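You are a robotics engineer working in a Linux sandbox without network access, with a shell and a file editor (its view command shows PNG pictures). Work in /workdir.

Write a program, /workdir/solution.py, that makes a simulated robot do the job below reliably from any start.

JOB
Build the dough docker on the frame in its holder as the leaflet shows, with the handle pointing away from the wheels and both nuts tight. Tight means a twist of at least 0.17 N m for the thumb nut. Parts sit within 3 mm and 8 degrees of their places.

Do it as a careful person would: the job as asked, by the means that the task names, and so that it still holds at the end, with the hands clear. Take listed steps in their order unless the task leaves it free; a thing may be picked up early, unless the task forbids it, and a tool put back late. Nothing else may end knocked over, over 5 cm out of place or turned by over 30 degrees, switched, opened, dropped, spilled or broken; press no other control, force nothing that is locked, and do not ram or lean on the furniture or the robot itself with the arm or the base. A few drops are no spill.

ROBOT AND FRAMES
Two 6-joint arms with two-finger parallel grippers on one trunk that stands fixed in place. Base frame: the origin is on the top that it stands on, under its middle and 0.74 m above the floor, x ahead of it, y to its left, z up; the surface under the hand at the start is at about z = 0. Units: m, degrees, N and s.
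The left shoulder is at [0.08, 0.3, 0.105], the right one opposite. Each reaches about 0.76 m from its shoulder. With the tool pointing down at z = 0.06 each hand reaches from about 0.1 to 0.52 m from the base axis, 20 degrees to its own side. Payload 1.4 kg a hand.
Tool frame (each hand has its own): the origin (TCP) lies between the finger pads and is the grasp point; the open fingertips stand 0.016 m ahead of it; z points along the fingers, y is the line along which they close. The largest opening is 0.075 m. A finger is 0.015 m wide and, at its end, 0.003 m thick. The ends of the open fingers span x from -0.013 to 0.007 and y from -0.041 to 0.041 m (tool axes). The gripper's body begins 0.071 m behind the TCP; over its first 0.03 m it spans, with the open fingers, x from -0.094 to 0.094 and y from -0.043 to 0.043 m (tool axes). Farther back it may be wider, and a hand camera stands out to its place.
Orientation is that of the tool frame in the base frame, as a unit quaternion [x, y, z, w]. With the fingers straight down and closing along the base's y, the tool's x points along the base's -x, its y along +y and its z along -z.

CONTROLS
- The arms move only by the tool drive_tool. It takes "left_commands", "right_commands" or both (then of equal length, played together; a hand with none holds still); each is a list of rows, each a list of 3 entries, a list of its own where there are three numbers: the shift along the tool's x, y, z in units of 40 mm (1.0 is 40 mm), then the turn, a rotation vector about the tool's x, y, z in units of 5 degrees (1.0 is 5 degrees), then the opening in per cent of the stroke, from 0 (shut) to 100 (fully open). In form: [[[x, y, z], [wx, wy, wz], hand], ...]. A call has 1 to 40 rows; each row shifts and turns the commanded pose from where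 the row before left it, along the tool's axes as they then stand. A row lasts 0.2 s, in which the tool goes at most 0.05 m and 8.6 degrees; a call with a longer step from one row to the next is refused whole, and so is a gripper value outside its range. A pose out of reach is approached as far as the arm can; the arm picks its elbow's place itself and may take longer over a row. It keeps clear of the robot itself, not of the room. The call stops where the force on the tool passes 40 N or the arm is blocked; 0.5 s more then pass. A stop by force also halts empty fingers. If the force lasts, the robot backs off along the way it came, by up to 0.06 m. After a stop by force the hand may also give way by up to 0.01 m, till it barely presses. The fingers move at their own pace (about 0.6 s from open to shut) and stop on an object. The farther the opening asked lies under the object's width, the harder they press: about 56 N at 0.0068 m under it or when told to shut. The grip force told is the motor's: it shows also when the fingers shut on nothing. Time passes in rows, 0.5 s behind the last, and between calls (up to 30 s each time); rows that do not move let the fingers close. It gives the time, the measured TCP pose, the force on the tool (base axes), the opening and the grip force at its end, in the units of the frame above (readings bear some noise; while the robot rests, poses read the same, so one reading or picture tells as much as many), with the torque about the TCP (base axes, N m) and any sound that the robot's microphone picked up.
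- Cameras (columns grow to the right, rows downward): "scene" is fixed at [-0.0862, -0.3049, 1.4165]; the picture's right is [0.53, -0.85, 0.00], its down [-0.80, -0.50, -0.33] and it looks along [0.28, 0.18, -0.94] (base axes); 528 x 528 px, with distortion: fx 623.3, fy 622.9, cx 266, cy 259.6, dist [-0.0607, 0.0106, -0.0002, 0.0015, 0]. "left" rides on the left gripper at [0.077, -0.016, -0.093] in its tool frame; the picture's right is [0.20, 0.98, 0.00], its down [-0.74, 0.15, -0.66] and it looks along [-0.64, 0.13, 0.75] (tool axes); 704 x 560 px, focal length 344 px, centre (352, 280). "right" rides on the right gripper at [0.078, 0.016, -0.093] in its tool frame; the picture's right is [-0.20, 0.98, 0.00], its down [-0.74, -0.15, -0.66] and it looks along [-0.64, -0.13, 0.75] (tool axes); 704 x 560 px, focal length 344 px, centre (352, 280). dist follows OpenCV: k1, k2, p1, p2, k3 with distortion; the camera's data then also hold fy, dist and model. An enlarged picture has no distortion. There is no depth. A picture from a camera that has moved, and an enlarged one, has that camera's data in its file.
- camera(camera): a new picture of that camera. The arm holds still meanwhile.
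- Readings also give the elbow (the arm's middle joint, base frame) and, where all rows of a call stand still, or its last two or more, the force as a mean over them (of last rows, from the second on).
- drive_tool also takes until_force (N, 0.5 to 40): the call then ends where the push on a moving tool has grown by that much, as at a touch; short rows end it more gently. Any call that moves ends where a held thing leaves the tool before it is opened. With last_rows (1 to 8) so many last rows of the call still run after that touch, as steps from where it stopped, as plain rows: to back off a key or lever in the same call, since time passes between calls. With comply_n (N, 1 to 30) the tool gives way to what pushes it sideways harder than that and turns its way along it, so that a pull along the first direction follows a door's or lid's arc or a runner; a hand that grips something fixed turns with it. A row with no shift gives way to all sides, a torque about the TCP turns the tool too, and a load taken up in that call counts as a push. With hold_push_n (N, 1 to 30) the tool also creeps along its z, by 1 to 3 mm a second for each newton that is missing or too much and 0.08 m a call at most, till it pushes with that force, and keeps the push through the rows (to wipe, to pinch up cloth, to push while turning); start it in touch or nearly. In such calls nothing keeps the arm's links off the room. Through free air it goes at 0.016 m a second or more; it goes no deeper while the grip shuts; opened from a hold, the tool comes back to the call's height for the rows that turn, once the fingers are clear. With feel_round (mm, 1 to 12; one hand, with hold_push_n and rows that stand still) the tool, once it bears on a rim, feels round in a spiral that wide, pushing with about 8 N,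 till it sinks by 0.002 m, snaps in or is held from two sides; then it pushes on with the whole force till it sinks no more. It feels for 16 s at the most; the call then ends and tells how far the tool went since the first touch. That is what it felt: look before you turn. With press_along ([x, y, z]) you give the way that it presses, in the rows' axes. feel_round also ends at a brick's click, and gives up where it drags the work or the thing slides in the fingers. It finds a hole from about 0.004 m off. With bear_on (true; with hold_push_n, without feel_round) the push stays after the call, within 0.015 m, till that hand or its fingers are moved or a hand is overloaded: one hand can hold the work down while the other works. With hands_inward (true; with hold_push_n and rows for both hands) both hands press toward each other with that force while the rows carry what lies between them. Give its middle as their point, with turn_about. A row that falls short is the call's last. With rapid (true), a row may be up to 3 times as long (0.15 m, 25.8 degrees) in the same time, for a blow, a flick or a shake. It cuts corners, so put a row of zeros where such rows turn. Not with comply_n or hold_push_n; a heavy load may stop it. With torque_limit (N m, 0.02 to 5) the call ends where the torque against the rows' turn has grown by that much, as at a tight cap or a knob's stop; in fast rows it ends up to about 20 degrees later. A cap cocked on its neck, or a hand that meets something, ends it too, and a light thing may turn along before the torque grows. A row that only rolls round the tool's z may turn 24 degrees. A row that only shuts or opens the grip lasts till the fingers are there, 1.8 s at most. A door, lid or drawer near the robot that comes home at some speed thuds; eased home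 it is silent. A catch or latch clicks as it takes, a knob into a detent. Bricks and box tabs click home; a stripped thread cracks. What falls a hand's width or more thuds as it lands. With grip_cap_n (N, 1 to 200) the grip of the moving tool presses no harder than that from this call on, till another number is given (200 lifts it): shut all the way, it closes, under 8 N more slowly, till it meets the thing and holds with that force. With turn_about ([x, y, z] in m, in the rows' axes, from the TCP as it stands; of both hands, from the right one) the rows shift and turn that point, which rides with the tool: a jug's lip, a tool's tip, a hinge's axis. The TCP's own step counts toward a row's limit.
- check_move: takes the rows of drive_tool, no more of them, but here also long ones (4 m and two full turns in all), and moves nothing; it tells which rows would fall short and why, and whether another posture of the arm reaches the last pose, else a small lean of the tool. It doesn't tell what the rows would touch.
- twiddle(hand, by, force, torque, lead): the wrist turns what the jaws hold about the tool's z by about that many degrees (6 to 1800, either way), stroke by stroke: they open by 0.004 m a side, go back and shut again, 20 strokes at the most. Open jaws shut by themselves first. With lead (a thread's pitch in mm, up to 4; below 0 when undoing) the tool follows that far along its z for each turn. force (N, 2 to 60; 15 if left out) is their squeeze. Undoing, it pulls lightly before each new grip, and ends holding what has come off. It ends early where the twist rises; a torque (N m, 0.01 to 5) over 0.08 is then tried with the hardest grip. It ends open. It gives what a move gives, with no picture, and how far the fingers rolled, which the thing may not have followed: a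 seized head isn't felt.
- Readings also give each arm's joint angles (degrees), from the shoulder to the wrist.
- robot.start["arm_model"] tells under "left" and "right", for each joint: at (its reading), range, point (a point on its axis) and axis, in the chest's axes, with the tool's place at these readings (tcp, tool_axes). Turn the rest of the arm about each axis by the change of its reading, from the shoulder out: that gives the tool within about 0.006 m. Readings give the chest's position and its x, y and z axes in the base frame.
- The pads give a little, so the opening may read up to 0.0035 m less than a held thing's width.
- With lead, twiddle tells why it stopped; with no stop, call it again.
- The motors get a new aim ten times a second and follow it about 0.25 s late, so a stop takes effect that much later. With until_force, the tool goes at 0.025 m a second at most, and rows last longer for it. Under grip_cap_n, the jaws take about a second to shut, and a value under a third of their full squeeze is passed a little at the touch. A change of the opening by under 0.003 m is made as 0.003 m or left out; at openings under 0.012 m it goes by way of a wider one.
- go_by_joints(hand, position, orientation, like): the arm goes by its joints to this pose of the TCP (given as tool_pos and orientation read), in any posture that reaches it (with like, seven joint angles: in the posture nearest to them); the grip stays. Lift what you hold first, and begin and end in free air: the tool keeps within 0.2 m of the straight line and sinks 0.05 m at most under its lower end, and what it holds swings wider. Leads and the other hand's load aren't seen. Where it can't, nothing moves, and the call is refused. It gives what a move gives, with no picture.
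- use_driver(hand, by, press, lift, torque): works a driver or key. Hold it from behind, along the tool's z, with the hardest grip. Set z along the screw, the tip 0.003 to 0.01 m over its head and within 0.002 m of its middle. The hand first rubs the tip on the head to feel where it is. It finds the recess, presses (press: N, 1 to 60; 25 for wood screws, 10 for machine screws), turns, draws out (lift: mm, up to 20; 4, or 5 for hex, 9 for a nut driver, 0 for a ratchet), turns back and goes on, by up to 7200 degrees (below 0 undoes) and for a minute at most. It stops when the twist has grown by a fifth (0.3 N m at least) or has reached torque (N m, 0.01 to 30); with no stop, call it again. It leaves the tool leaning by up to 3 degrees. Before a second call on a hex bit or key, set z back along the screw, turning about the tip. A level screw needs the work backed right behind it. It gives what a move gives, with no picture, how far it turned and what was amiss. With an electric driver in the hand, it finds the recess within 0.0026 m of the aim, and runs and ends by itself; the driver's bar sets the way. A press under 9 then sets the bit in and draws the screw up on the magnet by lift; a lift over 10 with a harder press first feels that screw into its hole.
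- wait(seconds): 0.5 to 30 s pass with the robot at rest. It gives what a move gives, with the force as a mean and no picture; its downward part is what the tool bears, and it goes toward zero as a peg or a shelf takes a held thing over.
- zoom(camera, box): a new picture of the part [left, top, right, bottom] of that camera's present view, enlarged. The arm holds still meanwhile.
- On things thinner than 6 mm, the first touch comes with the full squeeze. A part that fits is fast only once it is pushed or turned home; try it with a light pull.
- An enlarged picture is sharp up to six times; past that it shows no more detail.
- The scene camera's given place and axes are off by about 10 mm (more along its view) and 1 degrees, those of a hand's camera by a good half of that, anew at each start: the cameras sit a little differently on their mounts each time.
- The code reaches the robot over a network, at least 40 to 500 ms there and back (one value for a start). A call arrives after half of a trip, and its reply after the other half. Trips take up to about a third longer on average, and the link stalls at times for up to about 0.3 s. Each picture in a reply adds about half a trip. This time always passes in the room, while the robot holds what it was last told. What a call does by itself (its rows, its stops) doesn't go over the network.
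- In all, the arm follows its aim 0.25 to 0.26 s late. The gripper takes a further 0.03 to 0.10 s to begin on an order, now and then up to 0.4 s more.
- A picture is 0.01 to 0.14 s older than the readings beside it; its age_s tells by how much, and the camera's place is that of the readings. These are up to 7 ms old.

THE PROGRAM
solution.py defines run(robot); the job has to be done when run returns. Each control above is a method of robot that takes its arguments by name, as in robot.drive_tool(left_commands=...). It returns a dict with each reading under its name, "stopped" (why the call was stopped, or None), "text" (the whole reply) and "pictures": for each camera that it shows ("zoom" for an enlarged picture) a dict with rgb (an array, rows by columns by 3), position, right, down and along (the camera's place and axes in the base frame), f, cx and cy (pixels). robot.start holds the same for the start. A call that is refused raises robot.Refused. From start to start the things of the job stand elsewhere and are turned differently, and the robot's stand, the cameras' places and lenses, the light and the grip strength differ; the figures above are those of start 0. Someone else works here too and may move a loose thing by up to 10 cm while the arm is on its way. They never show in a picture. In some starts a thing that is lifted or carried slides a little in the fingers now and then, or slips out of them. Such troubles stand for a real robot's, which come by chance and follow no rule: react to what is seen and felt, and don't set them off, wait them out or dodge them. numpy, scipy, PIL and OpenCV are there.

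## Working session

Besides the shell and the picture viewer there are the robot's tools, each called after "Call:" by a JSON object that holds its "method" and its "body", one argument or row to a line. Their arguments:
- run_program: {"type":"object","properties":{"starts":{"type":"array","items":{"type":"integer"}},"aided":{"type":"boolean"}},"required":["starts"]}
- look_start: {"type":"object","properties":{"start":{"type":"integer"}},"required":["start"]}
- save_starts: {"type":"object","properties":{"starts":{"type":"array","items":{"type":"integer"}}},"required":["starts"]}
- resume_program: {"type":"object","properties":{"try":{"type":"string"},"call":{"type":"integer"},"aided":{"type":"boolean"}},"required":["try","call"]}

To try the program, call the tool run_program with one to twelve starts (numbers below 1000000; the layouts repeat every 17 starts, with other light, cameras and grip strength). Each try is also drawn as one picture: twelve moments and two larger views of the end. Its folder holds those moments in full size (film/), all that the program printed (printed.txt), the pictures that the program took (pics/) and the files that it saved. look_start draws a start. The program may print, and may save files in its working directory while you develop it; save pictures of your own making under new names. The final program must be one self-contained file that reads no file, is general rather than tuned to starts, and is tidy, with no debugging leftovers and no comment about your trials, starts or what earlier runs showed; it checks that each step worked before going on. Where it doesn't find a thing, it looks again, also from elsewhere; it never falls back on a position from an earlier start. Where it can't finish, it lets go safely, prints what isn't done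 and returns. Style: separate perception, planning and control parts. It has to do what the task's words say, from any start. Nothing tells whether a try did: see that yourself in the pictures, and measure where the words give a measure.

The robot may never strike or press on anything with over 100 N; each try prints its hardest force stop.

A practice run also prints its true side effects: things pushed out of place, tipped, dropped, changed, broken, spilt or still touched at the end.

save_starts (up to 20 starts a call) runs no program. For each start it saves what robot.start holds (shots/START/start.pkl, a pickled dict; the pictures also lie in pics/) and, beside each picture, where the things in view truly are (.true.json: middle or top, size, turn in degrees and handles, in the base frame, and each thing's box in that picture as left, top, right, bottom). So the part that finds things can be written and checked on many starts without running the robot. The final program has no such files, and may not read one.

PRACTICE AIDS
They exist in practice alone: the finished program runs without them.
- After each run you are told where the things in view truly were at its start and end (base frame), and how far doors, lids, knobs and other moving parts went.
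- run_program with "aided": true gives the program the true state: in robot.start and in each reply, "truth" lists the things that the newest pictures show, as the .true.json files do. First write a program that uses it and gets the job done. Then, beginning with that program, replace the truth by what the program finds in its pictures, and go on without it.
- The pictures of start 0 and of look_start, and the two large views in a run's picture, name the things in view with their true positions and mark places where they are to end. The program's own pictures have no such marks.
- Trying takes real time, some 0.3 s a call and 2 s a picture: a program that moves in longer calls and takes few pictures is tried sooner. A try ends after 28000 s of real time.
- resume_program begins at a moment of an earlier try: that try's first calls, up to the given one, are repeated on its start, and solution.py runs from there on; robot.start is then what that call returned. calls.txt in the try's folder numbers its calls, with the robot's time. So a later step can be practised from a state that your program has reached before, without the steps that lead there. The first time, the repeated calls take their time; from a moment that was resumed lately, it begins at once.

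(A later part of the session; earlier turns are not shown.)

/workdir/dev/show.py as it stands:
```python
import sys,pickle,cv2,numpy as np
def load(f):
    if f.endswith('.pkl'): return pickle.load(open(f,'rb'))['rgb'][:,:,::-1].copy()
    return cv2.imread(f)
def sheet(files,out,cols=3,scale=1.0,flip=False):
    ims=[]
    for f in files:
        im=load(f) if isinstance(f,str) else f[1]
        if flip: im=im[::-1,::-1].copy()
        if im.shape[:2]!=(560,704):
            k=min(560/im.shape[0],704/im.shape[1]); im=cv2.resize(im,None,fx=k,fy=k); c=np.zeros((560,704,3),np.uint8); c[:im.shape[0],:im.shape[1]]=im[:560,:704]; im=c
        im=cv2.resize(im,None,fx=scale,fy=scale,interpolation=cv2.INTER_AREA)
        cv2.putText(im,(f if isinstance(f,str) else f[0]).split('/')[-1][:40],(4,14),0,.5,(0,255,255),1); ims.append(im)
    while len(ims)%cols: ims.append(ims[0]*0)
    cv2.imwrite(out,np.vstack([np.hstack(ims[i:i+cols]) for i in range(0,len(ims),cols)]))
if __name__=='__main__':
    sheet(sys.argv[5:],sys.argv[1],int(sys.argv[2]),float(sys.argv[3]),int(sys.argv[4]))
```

```bash
cd /workdir/dev; cat src/g_plan.py; cat dv.py; cat t13.py; cat t11.py
```

```text
# =============================================================================
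# Planning: what the arms must keep clear of
# =============================================================================
TABLE = box((-2000, -2000, -500), (2000, 2000, 0))
TRUNK = cylinder(58, 0, 900)


@lru_cache(maxsize=32)
def finger_balls(opening):
    """Balls (x, y, z, radius) that fill both fingers at that opening (mm), in the tool's axes."""
    balls = []
    for z in (14, 10, 6, 2, -3, -8, -14, -21, -30, -41):
        thickness = np.interp(z, (-48, -13.3, 16), (20.5, 6.4, 1.8))
        radius = max(thickness / 2, 2.0)
        front = np.interp(z, (-48, -25, 16), (-58, -40, -7.4))
        for x in np.linspace(front + radius, 7.2 - radius, round((7.2 - front) / (2.4 * radius)) + 1):
            balls += [(x, side * (opening + thickness) / 2, z, radius) for side in (-1, 1)]
    return np.array(balls) * MM


def gripper_balls(arm):
    camera = arm.read_mount[:3, 3] / MM
    balls = [(x, y, -69, 17) for x in (-80, -55, -30, -5) for y in (-36, -12, 12, 36)]
    balls += [(-44, 0, -105, 32), (-44, 0, -140, 32), (-44, 0, -170, 42), (*camera, 17)]
    balls += [(*(camera + share * ((-20, 0, -125) - camera)), 8) for share in (0.3, 0.5, 0.7)]
    return np.array(balls) * MM


def part_balls(kind, hold):
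    """Balls that fill a held part, in the tool's axes."""
    low, high = np.array(kind.solids[-1].half), kind.height * MM
    radius = min(high, kind.width * MM) / 2
    reach = np.maximum(low[:2] + kind.solids[-1].radius - radius, 0)
    spots = [np.linspace(-r, r, round(2 * r / radius) + 1) for r in (*reach, high / 2 - radius)]
    centres = np.array(list(itertools.product(*spots)))
    if kind.solids[-1].radius:
        centres[:, :2] *= np.minimum(1, reach[0] / (np.linalg.norm(centres[:, :2], axis=1, keepdims=True) + 1e-9))
    centres = carried(hold, centres + kind.solids[-1].pose[:3, 3])
    return np.column_stack([centres, np.full(len(centres), radius)])


def rod_between(a, b, radius):
    return Solid(pose((a + b) / 2, shortest_turn(UP, b - a)), UP * (np.linalg.norm(b - a) / 2 + 0.6 * radius), radius)


def arm_solids(arm, joints):
    shoulder, elbow, knuckle, wrist = arm.bones(joints)
    tool = arm.tool(joints)
    return [rod_between(shoulder, elbow, 0.05), rod_between(elbow, knuckle, 0.06), rod_between(knuckle, wrist, 0.045),
            box((-100, -60, -170), (15, 60, 16)).at(tool), box((0, -35, -130), (95, 35, -75)).at(tool)]


def foot_solids(arm):
    place = pose((*arm.base[:2], 0))
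    return [cylinder(52, 0, 165).at(place), box((-40, -102, 0), (40, 102, 8)).at(place)]


def gaps(balls, solids, horizon=0.03):
    """For each stack of balls (n, m, 4) the least gap to any of the solids, up to the horizon."""
    least = np.full(len(balls), horizon)
    if not len(balls):
        return least
    middle = balls[..., :3].mean(1)
    extent = (np.linalg.norm(balls[..., :3] - middle[:, None], axis=-1) + balls[..., 3]).max(1)
    for solid in solids:
        near = np.flatnonzero(solid.distances(middle) < extent + horizon)
        if len(near):
            least[near] = np.minimum(least[near], (solid.distances(balls[near, :, :3]) - balls[near, :, 3]).min(1))
    return least


def placed(balls, poses):
    centres = balls[:, :3] @ poses[:, :3, :3].transpose(0, 2, 1) + poses[:, None, :3, 3]
    return np.concatenate([centres, np.broadcast_to(balls[:, 3:], centres.shape[:2] + (1,))], axis=-1)


def balls_along(a, b, shares, radius):
    centres = a[:, None] + np.array(shares)[:, None] * (b - a)[:, None]
    return np.concatenate([centres, np.full(centres.shape[:2] + (1,), radius)], axis=-1)


class Room:
    """The free room of one arm, with the other arm at the given joint angles."""

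    def __init__(self, arm, scene, other, other_joints):
        self.arm, self.scene = arm, scene
        self.far = scene.furniture() + [TRUNK] + foot_solids(other) + arm_solids(other, other_joints)
        self.fixed = self.far + foot_solids(arm) + scene.fixtures()

    def things(self, but=None):
        return [solid for thing in self.scene.things() if thing is not but for solid in thing.solids()]

    def body_gap(self, joints, tools, solids):
        shoulder, elbow, knuckle, wrist = self.arm.bones(joints)
        gripper = placed(gripper_balls(self.arm), tools)
        upper_arm = balls_along(shoulder, elbow, (0.3, 0.55, 0.8, 1.0), 0.042)
        forearm = np.concatenate([balls_along(elbow, knuckle, (0.25, 0.5, 0.75, 1.0), 0.045),
                                  balls_along(knuckle, wrist, (0.5,), 0.042)], axis=1)
        own = np.linalg.norm(gripper[:, :, None, :3] - upper_arm[:, None, :, :3], axis=-1) - gripper[:, :, 3:] - 0.042
        return np.min([gaps(gripper, solids), gaps(forearm, solids), gaps(upper_arm, self.far), own.min((1, 2))], axis=0)

    def gap(self, joints, opening, load=None):
        """The least gap of the whole arm, and of the balls that it carries, to anything."""
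        tools = self.arm.tool(joints)
        balls = finger_balls(round(opening)) if load is None else np.vstack([finger_balls(round(opening)), load])
        solids = self.fixed + self.things() + [TABLE]
        return np.minimum(self.body_gap(joints, tools, solids), gaps(placed(balls, tools), solids))

    def cost(self, tools, opening, target=None):
        """How awkward each pose is, with the fingers round the target; infinite where it can't be taken."""
        shape, tools = tools.shape[:-2], tools.reshape(-1, 4, 4)
        joints = self.arm.joints_for(tools)
        slack = self.arm.slack(joints)
        cost = np.full(len(tools), np.inf)
        good = np.flatnonzero(slack > 3)
        solids = self.fixed + self.things(but=target)
        body = self.body_gap(joints[good], tools[good], solids + [TABLE] + (target.solids() if target else [])) / MM
        good, body = good[body > 3], body[body > 3]
        balls = placed(finger_balls(round(opening)), tools[good])
        fingers, floor = gaps(balls, solids) / MM, gaps(balls, [TABLE]) / MM
        awkward = (np.maximum(1 - slack[good] / 12, 0) ** 2 * 6 + np.maximum(1 - body / 15, 0) ** 2 * 8
                   + np.maximum(1 - fingers / 8, 0) ** 2 * 6 + (joints[good, 4] / 60) ** 2 + (joints[good, 5] / 110) ** 2)
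        cost[good] = np.where((fingers > 1.2) & (floor > 1.2), awkward, np.inf)
        return cost.reshape(shape)

    def route(self, start, goal, opening, load=None):
        """Joint angles to pass through from start to goal, clear of everything; None if there is no way."""
        ends = self.arm.tool(np.array([start, goal]))[:, :3, 3]
        end_gaps = self.gap(np.array([start, goal]), opening, load)
        known = {}

        def free(a, b, margin):
            key = (a.tobytes(), b.tobytes(), margin)
            if key not in known:
                joints = np.linspace(a, b, int(np.abs(b - a).max() / 1.5) + 3)
                away = np.linalg.norm(self.arm.tool(joints)[:, None, :3, 3] - ends, axis=-1)
                needed = np.minimum(margin, (end_gaps - 1.5 * MM + 0.25 * away).min(1))
                known[key] = bool(np.all(self.gap(joints, opening, load) >= needed))
            return known[key]

        outs, ins = self.stopovers(start), self.stopovers(goal)
        ways = [[]] + [[via] for via in outs + ins] + [[a, b] for a in outs for b in ins]
        ways = sorted(([start, *way, goal] for way in ways),
                      key=lambda way: np.abs(np.diff(way, axis=0)).max(1).sum() + 8 * len(way))
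        for margin in (22 * MM, 10 * MM):
            for way in ways:
                if all(free(a, b, margin) for a, b in zip(way[:1] + way[-2:0:-1], way[1:2] + way[:1:-1])):
                    return way[1:]
        return None

    def stopovers(self, joints):
        """Postures above this one and nearer to the shoulder."""
        T = self.arm.tool(joints)
        inward = unit((self.arm.base - T[:3, 3]) * (1, 1, 0))
        poses = [shifted(T, UP * up + inward * back) for up in (0.03, 0.07, 0.13) for back in (0, 0.07)]
        poses += [tool_pose((*self.arm.base[:2], 0) + reach * direction(joints[0]) + UP * height, joints[0], 35)
                  for reach, height in ((0.27, 0.13), (0.27, 0.25), (0.38, 0.23))]
        return [via for via in self.arm.joints_for(np.array(poses)) if self.arm.slack(via) > 2]


# =============================================================================
# Planning: grasps
# =============================================================================
HOVER = 40 * MM           # above a grasp, where the hand looks before it goes down
APPROACH = 22.0           # mm of a part's underside above the studs, where the hand looks before it goes down
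FINGER_PLAY = 14.0        # mm by which the fingers open wider than the part
RELEASE_PLAY = 8.0
REGRIP = 5.0              # the cost of setting a part down and taking it again


@lru_cache(maxsize=8)
def grips(kind):
    """Tool poses in the part's axes that take it between the fingertips, and what each costs."""
    poses, costs = [], []
    for (x, height), heading, tilt in itertools.product(kind.sites, (0, 180), range(-50, 61, 5)):
        if heading and kind.spin < 360:
            continue
        R = tool_pose((0, 0, 0), heading, tilt)[:3, :3]
        lowest = R @ (np.copysign(7.0, tilt), 0, 16)
        lead = np.interp(tilt, (-25, 25), (-1, 1)) * (7.5 if kind is WHEEL else 5.5 if height < 4 else 3.5)
        over = R @ (lead, 0, 16)
        poses.append(pose(np.array([x - over[0], 0, height - lowest[2]]) * MM, R))
        costs.append(((tilt - 32) / 20) ** 2 + (20 if kind is WHEEL and not 25 <= abs(tilt) <= 60 else 0))
    return np.array(poses), np.array(costs)


def spins(step, finest=10):
    return np.array([upright((0, 0, 0), angle) for angle in np.arange(0, 360, step or finest)])


@dataclass
class Transfer:
    """How a part is taken from where it lies, and where it is taken to."""
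    arm: Arm
    thing: Thing
    grip: np.ndarray      # the tool in the part's axes
    pick: np.ndarray      # the tool where it takes the part
    goal: np.ndarray      # the part where it is to end
    mounts: bool          # on its seat, or else on the table for a better grip
    cost: float


def lifted(poses, heights):
    poses = np.repeat(poses[..., None, :, :], len(heights), axis=-3)
    poses[..., 2, 3] += heights
    return poses


def pick_costs(room, thing):
    """For each grip on a part, the best tool pose and its cost."""
    kind = thing.kind
    poses, costs = grips(kind)
    tools = (thing.pose @ spins(kind.spin))[None] @ poses[:, None]
    cost = room.cost(tools, kind.width + FINGER_PLAY, thing)
    fine = np.isfinite(cost)
    cost[fine] += 0.3 * room.cost(lifted(tools[fine], [HOVER / 2, HOVER]), kind.width + FINGER_PLAY, thing).sum(1)
    return tools[np.arange(len(poses)), cost.argmin(1)], cost.min(1) + costs / 2


def free_descent(room, step, tools):
    """How far above its seat (m) each grip must let the part go, and how awkward the way there is."""
    top = STUD_TOP + APPROACH - step.z
    worst, left = np.zeros(len(tools)), np.full(len(tools), np.inf)
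    going = np.arange(len(tools))
    for height in np.linspace(top, 1.5, int(top / 7) + 2):
        cost = room.cost(lifted(tools[going], [height * MM])[:, 0], step.kind.width + RELEASE_PLAY)
        if step.z + height > SHOULDER - min(step.kind.height, 20) - 8:
            worst[going] = np.maximum(worst[going], cost)
        going = going[cost < worst[going] + 4]
        left[going] = height * MM
    return left, worst


def mount_costs(room, step):
    """For each grip, the best pose of the seated part and its cost."""
    kind = step.kind
    poses, costs = grips(kind)
    seats = room.scene.frame @ step.seat @ spins(kind.spin if kind.spin > 90 else 0)
    left, worst = free_descent(room, step, (seats[None] @ poses[:, None]).reshape(-1, 4, 4))
    cost = (worst + (left / 0.035) ** 2).reshape(len(poses), -1)
    return seats[cost.argmin(1)], cost.min(1) + costs / 2


def spare_places(room, kind):
    """Clear places on the table, in reach of both arms, where a part may be set down."""
    grid = np.array([(x, y, 0.01) for x in np.arange(0.18, 0.43, 0.02) for y in np.arange(-0.4, 0.41, 0.02)])
    clear = np.min([solid.distances(grid) for solid in room.fixed + room.things()], axis=0)
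    middle = kind.solids[0].pose[:3, 3] * (1, 1, 0)
    places = []
    for _ in range(6):
        spot = grid[np.argmax(np.minimum(clear, 0.11) - 0.08 * np.abs(grid[:, 1]))] * (1, 1, 0)
        clear[np.linalg.norm(grid - spot, axis=1) < 0.1] = 0
        places += [pose(spot) @ spin @ pose(-middle) for spin in spins(30 if kind.spin > 90 else 360)
                   if kind.spin <= 90 or yaw_of(spin) % 360 < kind.spin]
    solids = room.fixed + room.things()
    return [T for T in places if gaps(part_balls(kind, T)[None], solids)[0] > 15 * MM]


def plan_transfer(rooms, things, step):
    """The next move of one of these parts: to its seat, or to where a grip for that can be had."""
    poses = grips(step.kind)[0]
    seats, mounting = map(np.array, zip(*[mount_costs(room, step) for room in rooms]))

    def table(stops):
        return map(np.array, zip(*[zip(*[pick_costs(room, stop) for room in rooms]) for stop in stops]))

    def cheapest(total):
        return np.unravel_index(total.argmin(), total.shape), total.min()

    picks, picking = table(things)
    (i, a, k), cost = cheapest(picking + mounting)
    best = Transfer(rooms[a].arm, things[i], poses[k], picks[i, a, k], seats[a, k], True, cost)
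    stops = [Thing(step.kind, T) for T in spare_places(rooms[0], step.kind)] if cost > REGRIP + mounting.min() else []
    if stops:
        puts, putting = table(stops)
        rest = (putting + mounting).min((1, 2))
        hops = (putting[:, None] + putting[None]).min((2, 3)) + REGRIP
        for _ in range(2):
            rest = np.minimum(rest, (hops + rest).min(1))
        (i, j, a, k), cost = cheapest(picking[:, None] + (putting + rest[:, None, None])[None] + REGRIP)
        if cost < best.cost:
            best = Transfer(rooms[a].arm, things[i], poses[k], picks[i, a, k], puts[j, a, k] @ inverse(poses[k]), False, cost)
    return best if np.isfinite(best.cost) else None


"""dev helpers: load the sources, pictures, overlays"""
import glob,pickle,json,sys,os
import numpy as np, cv2
from show import sheet
np.set_printoptions(precision=2,suppress=True,linewidth=170)
def load_src(g,upto='z'):
    for f in sorted(glob.glob('/workdir/dev/src/*.py')):
        if os.path.basename(f)[0]<=upto: exec(compile(open(f).read(),f,'exec'),g)
def pk(f): return pickle.load(open(f,'rb'))
def campose(d):
    R=np.column_stack([d['right'],d['down'],d['along']]); u,_,v=np.linalg.svd(R); T=np.eye(4); T[:3,:3]=u@v; T[:3,3]=d['position']; return T
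def overlay(g,pic,items,scale=1,crop=None):
    im=cv2.resize(pic.rgb[:,:,::-1].copy(),None,fx=scale,fy=scale,interpolation=cv2.INTER_CUBIC)
    allp=[]
    for k,(shape,T) in enumerate(items):
        for _,P,n in g['visible_edges'](shape,[pic],T):
            U=(pic.project(P)+.5)*scale-.5; allp.append(U)
            for u in U: cv2.circle(im,(int(round(u[0]*16)),int(round(u[1]*16))),12,[(255,0,255),(0,255,255),(255,255,0)][k%3],-1,cv2.LINE_AA,4)
    if crop and allp:
        U=np.vstack(allp); a=np.maximum(U.min(0)-crop,0).astype(int); b=(U.max(0)+crop).astype(int); im=im[a[1]:b[1],a[0]:b[0]]
    return im
from dv import *
load_src(globals(),'g')
import time
NAMES={'docker wheel':WHEEL,'spacer ring':RING,'long sleeve':SLEEVE,'docker handle':HANDLE,'top link':LINK,'thumb nut':NUT}
def true_pose(t):
    c=np.array(t['centre']); c[2]=0 if t['name']!='top link' else .012
    if t['name']=='docker handle': c=c-direction(float(t['yaw']))*.055
    if t['name']=='leaflet': return upright(c-direction(t['yaw']+90.)*.0965,t['yaw']+90)
    return upright(c,t['yaw'])
def truth_of(n):
    T={}
    for f in glob.glob(f'/workdir/shots/{n}/pics/*.true.json'):
        j=json.load(open(f))
        for t in (j if isinstance(j,list) else j['things']): T[(t['name'],tuple(t['centre']))]=t
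    if os.path.exists(f'/workdir/runs/007_start{n}/truth.json'): T={i:t for i,t in enumerate(json.load(open(f'/workdir/runs/007_start{n}/truth.json')))}
    return list(T.values())
def true_scene(T):
    s=Scene()
    for t in T:
        if t['name'] in NAMES: s.loose.append(Thing(NAMES[t['name']],true_pose(t)))
        if t['name']=='docker frame': s.frame=s.holder=true_pose(t)
        if t['name']=='leaflet': s.leaflet=true_pose(t)
        if t['name']=='top link': s.rest=raised(true_pose(t),-.012)
    return s
def park(a): return a.joints_for(tool_pose((.24,.42*a.outward,.22),30*a.outward,30))
def ht(T): return '%4.0f/%3.0f'%(heading_of(T[:3,1])-90 if 1 else 0, np.degrees(np.arctan2(T[:3,2]@np.cross(T[:3,1],UP),-T[2,2])))
if __name__=='__main__':
  for n in map(int,sys.argv[1:]):
    st=pk(f'/workdir/shots/{n}/start.pkl'); arms=[Arm(h,st) for h in ('left','right')]; s=true_scene(truth_of(n)); print('layout',n,len(s.loose),s.leaflet is not None)
    for step in leaflet_steps():
      for k in range(4):
        t=time.time(); rooms=[Room(a,s,b,park(b)) for a,b in (arms,arms[::-1])]
        th=[x for x in s.loose if x.kind is step.kind]
        if not th: print('  missing',step.kind.name); break
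        p=plan_transfer(rooms,th,step)
        if not p: print('  %-12s NONE'%step.kind.name,[x.pose[:2,3] for x in th],[mount_costs(r,step)[1].min().round(1) for r in rooms],[[pick_costs(r,x)[1].min().round(1) for r in rooms] for x in th]); s.loose.remove(th[0]); break
        if not p.mounts or p.cost>3 or step.kind in(HANDLE,LINK): print('  %-12s %-5s'%(step.kind.name,p.arm.side),p.thing.pose[:2,3],'pick',ht(p.pick),'put',ht(p.goal@p.grip),p.grip[:3,3].round(3)*1e3,'cost %.1f  %.1fs'%(p.cost,time.time()-t),'' if p.mounts else p.goal[:2,3])
        if p.mounts: s.loose.remove(p.thing); break
        p.thing.pose=p.goal
      s.mounted.append(Thing(step.kind,s.frame@step.seat))
from dv import *
load_src(globals(),'e')
import time,lib0
O=pk('campose.pkl')
def shot(arm,files):
    D=[pk(f) for f in files]; q=arm.read_joints(campose(D[0])@inverse(arm.read_mount)); w=round(D[0]['readings'][arm.side+'_width']*1e3)
    return Shot(arm,q,View([Picture.of(d) for d in D]).behind(finger_shape(w),inverse(arm.camera_in_tool)))
def setup(r,verbose=False):
    st=pk('/workdir/shots/%s/start.pkl'%r.split('start')[1]); arms=[Arm(h,st) for h in ('left','right')]; cal=Calibration(arms)
    for a in arms:
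        V={k:View([Picture.of(pk(f'{r}/{a.side}_{k}_z.pkl')),Picture.of(pk(f'{r}/{a.side}_{k}.pkl'))]) for k in ('open','shut')}
        t=time.time(); f=fit_mount(a,V['shut'],{75:V['open']}); a.mount=inverse(f.pose)
        if verbose: print(r[-7:],a.side,'mount sup %.2f'%f.support,(a.mount-a.read_mount)[:3,3]*1e3,'%.1fs'%(time.time()-t))
    for a in arms:
        for k in (0,1,3,4,5):
            f=f'{r}/{a.side}_f{k}.pkl'
            if not os.path.exists(f): continue
            s=shot(a,[f,f.replace('.pkl','_z.pkl')]); F=[t for t in json.load(open(r+'/truth.json')) if t['name']=='docker frame'][0]
            W=upright([*F['centre'][:2],0],F['yaw']) if cal.place is None else cal.holder
            t=time.time()
            if k==0:
                tcp=a.tool(s.joints)[:3,3]
                G=[s.seen(turned_about(W,tcp,turn([x,y,0]))) for x in (-6,-3,0,3,6) for y in (-6,-3,0,3,6)]
                fit=locate(FRAME_IN_HOLDER,View(s.view.pictures[:1],s.view.blind),s.seen(W),trust(.03,5,5),.025,guesses=G,scale=.7,keep=5)
                fit=refine(FRAME_IN_HOLDER,s.view,fit.pose,fit.pose,trust(.03,5,5))
            else: fit=locate(FRAME_IN_HOLDER,s.view,s.seen(W),trust(.01,2,2),.008,scale=.8,keep=2)
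            pre=drift(s.seen(W),fit.pose); t1=time.time()
            if fit.support>.45: cal.add(s,fit)
            if verbose: print('  ',a.side,k,'sup %.2f'%fit.support,fit.count,pre[:3]*1e3,np.degrees(pre[3:]),'%.1f %.1fs'%(t1-t,time.time()-t1))
    return arms,cal,F
if __name__=='__main__':
  for r in sorted(glob.glob('/workdir/runs/007_*')):
    arms,cal,F=setup(r,len(sys.argv)>1)
    print(r[-7:],'frame err',cal.place-[F['centre'][0]*1e3,F['centre'][1]*1e3,F['yaw']],len(cal.sightings))
    for a in arms:
        E=[]
        for o in O:
            if o['run']==r and o['h']==a.side and o['sup']>.5 and o['count']>1000 and '_f' not in o['f'][20:]:
                C=a.camera(a.read_joints(o['C']@inverse(a.read_mount))); P=carried(o['Ct'],[0,0,.15]); e=C@inverse(o['Ct']); E.append(np.r_[(carried(e,P)-P)*1e3,turn_vector(e[:3,:3])])
        print('    ',a.side,a.errors.round(1),len(E),'mean',np.mean(E,0).round(1),'max',np.abs(E).max(0).round(1))
```

```bash
cd /workdir/dev; cat lib0.py; cat exp3.py; cat show.py; ls /workdir /workdir/runs /workdir/runs/009*; cat /workdir/runs/009*/calls.txt | head -20
```

```text
import numpy as np, time, os, sys, pickle
from scipy.spatial.transform import Rotation as Rot
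L1,L2,L3,OX,OZ,BEND=0.264,0.2522,0.0739,0.044,0.1664,13.75
def tool_rot(yaw,tilt):
    return (Rot.from_euler('z',yaw,degrees=True)*Rot.from_euler('y',180-tilt,degrees=True)).as_matrix()
def ik(side,p,R):
    s=1 if side=='left' else -1
    W=np.asarray(p)-R@[OX,0,OZ]-[0.06,0.3*s,0.105]
    az=np.arctan2(W[1],W[0]); r=np.hypot(W[0],W[1])-0.02
    c,sn=np.cos(az),np.sin(az)
    Q=np.array([[c,sn,0],[-sn,c,0],[0,0,1]])@R
    z=Q[:,2]
    pitch=np.arctan2(z[0],z[2])%(2*np.pi)
    side_a=np.arcsin(np.clip(z[1],-1,1))
    a,b=r-L3*np.sin(pitch),W[2]-L3*np.cos(pitch)
    d=np.hypot(a,b)
    ce=(d*d-L1*L1-L2*L2)/(2*L1*L2)
    if abs(ce)>1: return None
    e=np.arccos(ce)
    q2=np.arctan2(a,b)-np.arctan2(L2*np.sin(e),L1+L2*np.cos(e))
    q4=e+np.radians(BEND); q5=pitch-q2-q4
    x0=np.array([np.cos(pitch),0,-np.sin(pitch)]); y0=np.cross(z,x0)
    roll=np.arctan2(Q[:,0]@y0,Q[:,0]@x0)
    return np.degrees([az,q2,q4,q5,side_a,roll])
def fk(side,q):
    s=1 if side=='left' else -1
    az,q2,q4,q5,sa,roll=np.radians(q)
    f=q2+q4-np.radians(BEND); pitch=q2+q4+q5
    r=0.02+L1*np.sin(q2)+L2*np.sin(f)+L3*np.sin(pitch); h=L1*np.cos(q2)+L2*np.cos(f)+L3*np.cos(pitch)
    R=(Rot.from_euler('ZYX',[az,pitch,-sa])*Rot.from_euler('z',roll)).as_matrix()
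    return np.array([0.06+r*np.cos(az),0.3*s+r*np.sin(az),0.105+h])+R@[OX,0,OZ],R
LO=np.array([-148,-88,2,-88,-88,-118]);HI=np.array([148,118,175,88,88,118])
def ok(side,p,R,m=1):
    q=ik(side,p,R)
    return q is not None and (q>LO+m).all() and (q<HI-m).all() and q[2]>BEND+8
class Bot:
    def __init__(s,robot):
        s.r=robot; s.last=robot.start; s.open={'left':100,'right':100}; s.n=0; s.log=[]
    def pose(s,h): return np.array(s.last[h+'_tool_pos']),Rot.from_quat(s.last[h+'_orientation']).as_matrix()
    def rows(s,h,path):
        out=[]
        for (p0,R0),(p1,R1) in zip(path[:-1],path[1:]):
            out.append([(R0.T@(p1-p0)/0.04).tolist(),(Rot.from_matrix(R0.T@R1).as_rotvec(degrees=True)/5).tolist(),s.open[h]])
        return out
    def drive(s,h,rows,**kw):
        for i in range(0,len(rows),40):
            s.last=s.r.drive_tool(**{h+'_commands':rows[i:i+40]},**kw)
            if s.last['stopped']: print('STOP',s.last['stopped']); break
        return s.last
    def line(s,h,p,R=None,step=0.03,rest=1,**kw):
        p0,R0=s.pose(h); p=np.array(p,float); R=R0 if R is None else R
        w=Rot.from_matrix(R0.T@R).as_rotvec()
        n=int(max(np.linalg.norm(p-p0)/step,np.degrees(np.linalg.norm(w))/7))+1
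        path=[(p0+(p-p0)*t,R0@Rot.from_rotvec(w*t).as_matrix()) for t in list(np.linspace(0,1,n+1))+[1]*rest]
        return s.drive(h,s.rows(h,path),**kw)
    def joints(s,h,p,R,fix=True):
        assert ok(h,p,R),(h,p,ik(h,p,R))
        q0=ik(h,*s.pose(h)); q1=ik(h,p,R)
        for n in range(1,100):
            path=[fk(h,q0+(q1-q0)*t) for t in np.linspace(0,1,n+1)]
            rows=s.rows(h,path)
            if max(np.linalg.norm(r[0]) for r in rows)<1 and max(np.linalg.norm(r[1]) for r in rows)<1.6: break
        s.drive(h,rows)
        e=s.pose(h); print('moved',h,np.round((e[0]-p)*1e3,1),np.round(Rot.from_matrix(e[1]@R.T).as_rotvec(degrees=True),1))
        if fix: s.line(h,p,R)
    def grip(s,h,o,**kw):
        s.open[h]=o; return s.drive(h,[[[0,0,0],[0,0,0],o]]*2,**kw)
    def save(s,name,p,r):
        p=dict(p); p['readings']={k:v for k,v in s.last.items() if k not in('pictures','text')}; p['truth']=r.get('truth')
        pickle.dump(p,open(name+'.pkl','wb')); return p
    def cam(s,c,name):
        r=s.r.camera(camera=c); return s.save(name,r['pictures'][c],r)
    def zoom(s,c,pic,P,k,name):
        d=np.array(P)-pic['position']; z=d@pic['along']
        u,v=pic['cx']+pic['f']*(d@pic['right'])/z,pic['cy']+pic['f']*(d@pic['down'])/z
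        H,W=pic['rgb'].shape[:2]; w,hh=W/k/2,H/k/2
        u=np.clip(u,w,W-w); v=np.clip(v,hh,H-hh)
        r=s.r.zoom(camera=c,box=[int(u-w),int(v-hh),int(u+w),int(v+hh)]); return s.save(name,r['pictures']['zoom'],r)
def run(robot):
    sys.stdout=open('log.txt','w',buffering=1)
    b=Bot(robot); out=[]
    rng=np.random.default_rng(1)
    for h,s in (('left',1),('right',-1)):
        b.joints(h,[.36,.08*s,.2],tool_rot(-30*s,40),fix=False)
        q0=ik(h,*b.pose(h)); cur=[np.zeros(6)]
        def play(offs,tag):
            path=[fk(h,q0+o) for o in [cur[0]]+list(offs)]; cur[0]=offs[-1]
            r=b.drive(h,b.rows(h,path)); out.append(dict(h=h,tag=tag,cmd=cur[0].copy(),q=ik(h,*b.pose(h))-q0,F=r[h+'_wrist_force'],T=r[h+'_wrist_torque'],t=r['clock'],q0=q0))
        u=np.array([.15,.15,.15,.3,.3,.3])
        for k in list(range(1,9))+list(range(7,-9,-1))+list(range(-7,1)): play([u*k],'step')
        for i in range(6):
            o=rng.normal(size=6)*u*2
            play([o+u*a for a in (2.5,5,-4.5,4,-3.5,3,-2.5,2,-1.5,1,0)],'dither1')
        for i in range(6):
            o=rng.normal(size=6)*u*2
            play([o+u*a for a in (3,5,0,-4,-4,3,3,-2,-2,1,1,0)],'dither2')
        for i in range(6):
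            o=rng.normal(size=6)*u*2
            play([o+u*a for a in (-3,-6,-6,-4,-2,0)],'oneway')
        play([cur[0]]*10,'rest')
        b.joints(h,[.3,.35*s,.2],tool_rot(0,30),fix=False)
        pickle.dump(out,open('fric.pkl','wb'))
import sys,pickle,cv2,numpy as np
def load(f):
    if f.endswith('.pkl'): return pickle.load(open(f,'rb'))['rgb'][:,:,::-1].copy()
    return cv2.imread(f)
def sheet(files,out,cols=3,scale=1.0,flip=False):
    ims=[]
    for f in files:
        im=load(f) if isinstance(f,str) else f[1]
        if flip: im=im[::-1,::-1].copy()
        if im.shape[:2]!=(560,704):
            k=min(560/im.shape[0],704/im.shape[1]); im=cv2.resize(im,None,fx=k,fy=k); c=np.zeros((560,704,3),np.uint8); c[:im.shape[0],:im.shape[1]]=im[:560,:704]; im=c
        im=cv2.resize(im,None,fx=scale,fy=scale,interpolation=cv2.INTER_AREA)
        cv2.putText(im,(f if isinstance(f,str) else f[0]).split('/')[-1][:40],(4,14),0,.5,(0,255,255),1); ims.append(im)
    while len(ims)%cols: ims.append(ims[0]*0)
    cv2.imwrite(out,np.vstack([np.hstack(ims[i:i+cols]) for i in range(0,len(ims),cols)]))
if __name__=='__main__':
    sheet(sys.argv[5:],sys.argv[1],int(sys.argv[2]),float(sys.argv[3]),int(sys.argv[4]))
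/workdir:
dev
pics
runs
shots
solution.py
start0

/workdir/runs:
002_start0
003_start0
004_start0
005_start0
006_start102
006_start17
006_start34
006_start51
006_start68
006_start85
007_start0
007_start11
007_start13
007_start14
007_start15
007_start16
007_start2
007_start5
007_start7
007_start9
008_start0
008_start2
008_start7
008_start9
009_start0
009_start9

/workdir/runs/009_start0:
calls.txt
film
film.png
fric.pkl
log.txt
pics
printed.txt
solution.py

/workdir/runs/009_start9:
calls.txt
film
film.png
fric.pkl
log.txt
pics
printed.txt
solution.py
1 2.0 s drive_tool
2 2.8 s drive_tool
3 3.6 s drive_tool
4 4.4 s drive_tool
5 5.2 s drive_tool
6 6.0 s drive_tool
7 6.8 s drive_tool
8 7.6 s drive_tool
9 8.4 s drive_tool
10 9.2 s drive_tool
11 10.0 s drive_tool
12 10.8 s drive_tool
13 11.6 s drive_tool
14 12.4 s drive_tool
15 13.2 s drive_tool
16 14.0 s drive_tool
17 14.8 s drive_tool
18 15.8 s drive_tool
19 16.6 s drive_tool
20 17.6 s drive_tool
```

View /workdir/start0/pics/000_scene.png

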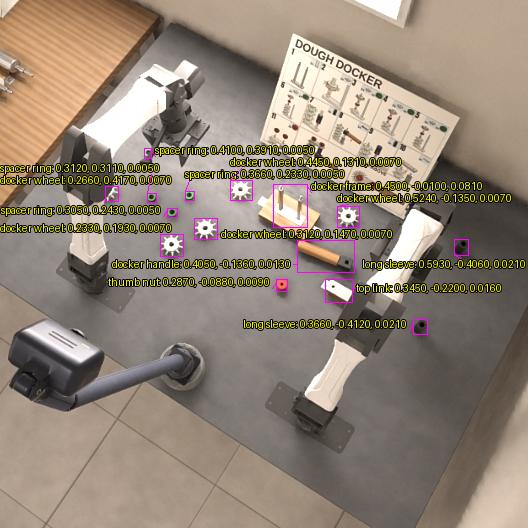

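```bash
cd /workdir/dev; python -c "
import pickle,numpy as np
np.set_printoptions(precision=2,suppress=True,linewidth=170)
o=pickle.load(open('../runs/009_start9/fric.pkl','rb'))
for h in ('left','right'):
  print(h)
  for x in o:
    if x['h']==h and x['tag']=='step': print(x['cmd'],x['cmd']-x['q'],x['F'])
" | awk 'NR%1==0' | head -36; cat ../runs/007_start0/pics/*zoom*.json | head -30; ls ../runs/007_start0/pics | head -20
```

```text
left
[0.15 0.15 0.15 0.3  0.3  0.3 ] [ 0.15  0.03  0.06  0.11 -0.07  0.34] [-0.1, 0.4, -0.8]
[0.3 0.3 0.3 0.6 0.6 0.6] [ 0.19  0.28 -0.34  0.51  0.11  0.42] [4.7, -3.5, 5.0]
[0.45 0.45 0.45 0.9  0.9  0.9 ] [ 0.45  0.37 -0.2   0.54 -0.19  0.51] [-1.2, 1.4, -1.6]
[0.6 0.6 0.6 1.2 1.2 1.2] [ 0.41  0.36 -0.06  0.55  0.08  0.17] [0.7, -0.8, 3.3]
[0.75 0.75 0.75 1.5  1.5  1.5 ] [0.17 0.24 0.03 0.38 0.11 0.37] [0.9, -1.4, 3.4]
[0.9 0.9 0.9 1.8 1.8 1.8] [ 0.18  0.19 -0.04  0.46  0.23  0.19] [-4.4, 2.6, -4.6]
[1.05 1.05 1.05 2.1  2.1  2.1 ] [ 0.22  0.32 -0.32  0.73 -0.02  0.53] [1.3, -0.8, 0.1]
[1.2 1.2 1.2 2.4 2.4 2.4] [ 0.1   0.41 -0.4   0.74  0.2   0.11] [-3.1, 3.5, -4.5]
[1.05 1.05 1.05 2.1  2.1  2.1 ] [-0.01  0.2  -0.4   0.14  0.05 -0.05] [-2.0, 1.9, -2.2]
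[0.9 0.9 0.9 1.8 1.8 1.8] [-0.06  0.07 -0.28  0.   -0.14 -0.16] [-1.0, 1.6, -2.5]
[0.75 0.75 0.75 1.5  1.5  1.5 ] [-0.14 -0.17 -0.28 -0.1  -0.24  0.11] [0.5, 0.7, -0.3]
[0.6 0.6 0.6 1.2 1.2 1.2] [-0.1  -0.23 -0.36 -0.18 -0.29  0.29] [0.7, -0.5, 0.9]
[0.45 0.45 0.45 0.9  0.9  0.9 ] [-0.24 -0.13 -0.55  0.11 -0.09 -0.17] [1.8, -1.1, 0.3]
[0.3 0.3 0.3 0.6 0.6 0.6] [-0.2   0.08 -0.75  0.55 -0.29  0.07] [1.4, -0.8, 1.6]
[0.15 0.15 0.15 0.3  0.3  0.3 ] [-0.16 -0.06 -0.67  0.31 -0.16 -0.18] [1.9, -0.9, 1.3]
[0. 0. 0. 0. 0. 0.] [-0.19 -0.07 -0.9   0.22 -0.28  0.05] [0.5, 0.5, -1.7]
[-0.15 -0.15 -0.15 -0.3  -0.3  -0.3 ] [-0.03 -0.15 -0.76  0.16 -0.48 -0.12] [-2.9, 3.9, -6.2]
[-0.3 -0.3 -0.3 -0.6 -0.6 -0.6] [ 0.01 -0.06 -0.76  0.2  -0.47  0.17] [0.9, 0.5, -0.2]
[-0.45 -0.45 -0.45 -0.9  -0.9  -0.9 ] [-0.04  0.08 -0.69  0.24 -0.41 -0.03] [-2.2, 2.7, -2.8]
[-0.6 -0.6 -0.6 -1.2 -1.2 -1.2] [-0.2   0.04 -0.96  0.31 -0.26  0.17] [-2.3, 1.1, -3.7]
[-0.75 -0.75 -0.75 -1.5  -1.5  -1.5 ] [-0.12  0.11 -0.97  0.32 -0.32 -0.02] [-3.2, 2.7, -4.9]
[-0.9 -0.9 -0.9 -1.8 -1.8 -1.8] [-0.17  0.11 -0.84  0.25 -0.15 -0.  ] [2.6, -1.8, 2.4]
[-1.05 -1.05 -1.05 -2.1  -2.1  -2.1 ] [ 0.06  0.   -0.85  0.4  -0.55  0.2 ] [0.9, -0.6, 0.2]
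[-1.2 -1.2 -1.2 -2.4 -2.4 -2.4] [-0.08 -0.13 -0.65  0.19 -0.44  0.02] [0.1, -0.8, -1.9]
[-1.05 -1.05 -1.05 -2.1  -2.1  -2.1 ] [-0.01  0.03 -0.44  0.42 -0.08  0.26] [0.9, -0.8, 1.0]
[-0.9 -0.9 -0.9 -1.8 -1.8 -1.8] [ 0.02  0.22 -0.35  0.61  0.05  0.26] [-0.6, -1.9, -1.4]
[-0.75 -0.75 -0.75 -1.5  -1.5  -1.5 ] [ 0.04  0.32 -0.27  0.66  0.3   0.22] [0.1, -0.8, 0.5]
[-0.6 -0.6 -0.6 -1.2 -1.2 -1.2] [ 0.07  0.28 -0.12  0.71  0.22  0.41] [-4.3, 2.6, -3.6]
[-0.45 -0.45 -0.45 -0.9  -0.9  -0.9 ] [ 0.24  0.09 -0.1   0.43  0.02  0.43] [-4.1, 3.9, -3.7]
[-0.3 -0.3 -0.3 -0.6 -0.6 -0.6] [ 0.06  0.18 -0.18  0.62  0.29  0.21] [-1.5, 0.5, -0.4]
[-0.15 -0.15 -0.15 -0.3  -0.3  -0.3 ] [-0.02  0.25 -0.1   0.7   0.34  0.46] [3.4, -4.3, 3.2]
[0. 0. 0. 0. 0. 0.] [-0.    0.16 -0.03  0.41  0.3   0.02] [-1.0, -1.1, 0.2]
right
[0.15 0.15 0.15 0.3  0.3  0.3 ] [ 0.12  0.26 -0.58  0.44 -0.11  0.18] [-1.3, -0.3, -2.0]
[0.3 0.3 0.3 0.6 0.6 0.6] [ 0.06  0.33 -0.51  0.62  0.06  0.34] [-2.6, -2.0, -2.4]
{"position": [0.3187, 0.2812, 0.204], "right": [-0.2042, 0.9789, 0.0006], "down": [0.7514, 0.1563, 0.6411], "along": [0.6275, 0.1315, -0.7675], "f": 824.7, "cx": 356.8, "cy": 283.6, "age_s": 0.021}{"position": [0.3187, 0.2812, 0.204], "right": [-0.204, 0.979, 0.0006], "down": [0.7514, 0.1561, 0.6411], "along": [0.6276, 0.1313, -0.7674], "f": 827.5, "cx": 358.0, "cy": 283.6, "age_s": 0.014}{"position": [0.3187, 0.2811, 0.204], "right": [-0.2039, 0.979, 0.0006], "down": [0.7515, 0.1561, 0.6411], "along": [0.6275, 0.1312, -0.7675], "f": 827.5, "cx": 355.6, "cy": 283.6, "age_s": 0.013}{"position": [0.3195, -0.2813, 0.2226], "right": [0.2004, 0.9797, 0.0077], "down": [0.7378, -0.156, 0.6568], "along": [0.6446, -0.1259, -0.7541], "f": 827.5, "cx": 346.0, "cy": 293.2, "age_s": 0.016}{"position": [0.3195, -0.2815, 0.2226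], "right": [0.1995, 0.9799, 0.0078], "down": [0.738, -0.1555, 0.6568], "along": [0.6447, -0.1253, -0.7541], "f": 827.5, "cx": 346.0, "cy": 293.2, "age_s": 0.023}{"position": [0.3195, -0.2814, 0.2225], "right": [0.1994, 0.9799, 0.0078], "down": [0.738, -0.1554, 0.6568], "along": [0.6447, -0.1252, -0.7541], "f": 827.5, "cx": 346.0, "cy": 293.2, "age_s": 0.028}{"position": [0.2646, 0.1153, 0.2506], "right": [0.4616, 0.8844, -0.0686], "down": [0.4552, -0.1698, 0.8741], "along": [0.7614, -0.4347, -0.481], "f": 688.8, "cx": 396.0, "cy": 324.0, "age_s": 0.029}{"position": [0.2903, 0.0918, 0.2274], "right": [0.4798, 0.8694, -0.118], "down": [0.2805, -0.0245, 0.9595], "along": [0.8313, -0.4935, -0.2557], "f": 688.8, "cx": 348.0, "cy": 490.0, "age_s": 0.023}{"position": [0.3268, 0.0638, 0.2142], "right": [0.4898, 0.8608, -0.1379], "down": [0.1808, 0.0545, 0.982], "along": [0.8528, -0.506, -0.129], "f": 688.8, "cx": 304.0, "cy": 560.0, "age_s": 0.036}{"position": [0.3152, -0.0279, 0.2065], "right": [-0.2464, 0.958, -0.1466], "down": [0.0361, 0.1602, 0.9865], "along": [0.9685, 0.2378, -0.0741], "f": 688.8, "cx": 364.0, "cy": 560.0, "age_s": 0.016}{"position": [0.4015, 0.1202, 0.2046], "right": [0.9535, 0.2655, -0.1427], "down": [0.1625, -0.0541, 0.9852], "along": [0.2539, -0.9626, -0.0947], "f": 688.8, "cx": 234.0, "cy": 560.0, "age_s": 0.043}{"position": [0.3145, 0.0795, 0.191], "right": [0.5233, 0.8341, -0.1741], "down": [0.0104, 0.198, 0.9801], "along": [0.8521, -0.5148, 0.0949], "f": 688.8, "cx": 308.0, "cy": 560.0, "age_s": 0.031}{"position": [0.2593, -0.1336, 0.2516], "right": [-0.4348, 0.8975, 0.0732], "down": [0.4625, 0.1529, 0.8734], "along": [0.7726, 0.4136, -0.4815], "f": 688.8, "cx": 308.0, "cy": 322.0, "age_s": 0.031}{"position": [0.2903, -0.1097, 0.2229], "right": [-0.4493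, 0.8873, 0.1038], "down": [0.2848, 0.0321, 0.958], "along": [0.8468, 0.46, -0.2671], "f": 688.8, "cx": 336.0, "cy": 472.0, "age_s": 0.024}{"position": [0.3255, -0.0833, 0.2144], "right": [-0.4634, 0.8761, 0.1331], "down": [0.1721, -0.0584, 0.9834], "along": [0.8693, 0.4785, -0.1238], "f": 688.8, "cx": 384.0, "cy": 560.0, "age_s": 0.037}{"position": [0.3987, -0.1361, 0.2075], "right": [-0.9471, 0.2892, 0.1389], "down": [0.1515, 0.0219, 0.9882], "along": [0.2827, 0.957, -0.0646], "f": 688.8, "cx": 478.0, "cy": 560.0, "age_s": 0.013}{"position": [0.3169, 0.0087, 0.2035], "right": [0.2788, 0.9513, 0.1319], "down": [0.0514, -0.152, 0.987], "along": [0.959, -0.2684, -0.0913], "f": 688.8, "cx": 316.0, "cy": 560.0, "age_s": 0.043}{"position": [0.3106, -0.0923, 0.1932], "right": [-0.4842, 0.8591, 0.1659], "down": [-0.0043, -0.192, 0.9813], "along": [0.875, 0.4744, 0.0966], "f": 688.8, "cx": 400.0, "cy": 560.0, "age_s": 0.045}000_left.json
000_left.png
000_right.json
000_right.png
000_scene.json
000_scene.png
002_left.json
002_left.png
003_zoom.json
003_zoom.png
005_left.json
005_left.png
006_zoom.json
006_zoom.png
008_left.json
008_left.png
009_zoom.json
009_zoom.png
012_left.json
012_left.png
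```

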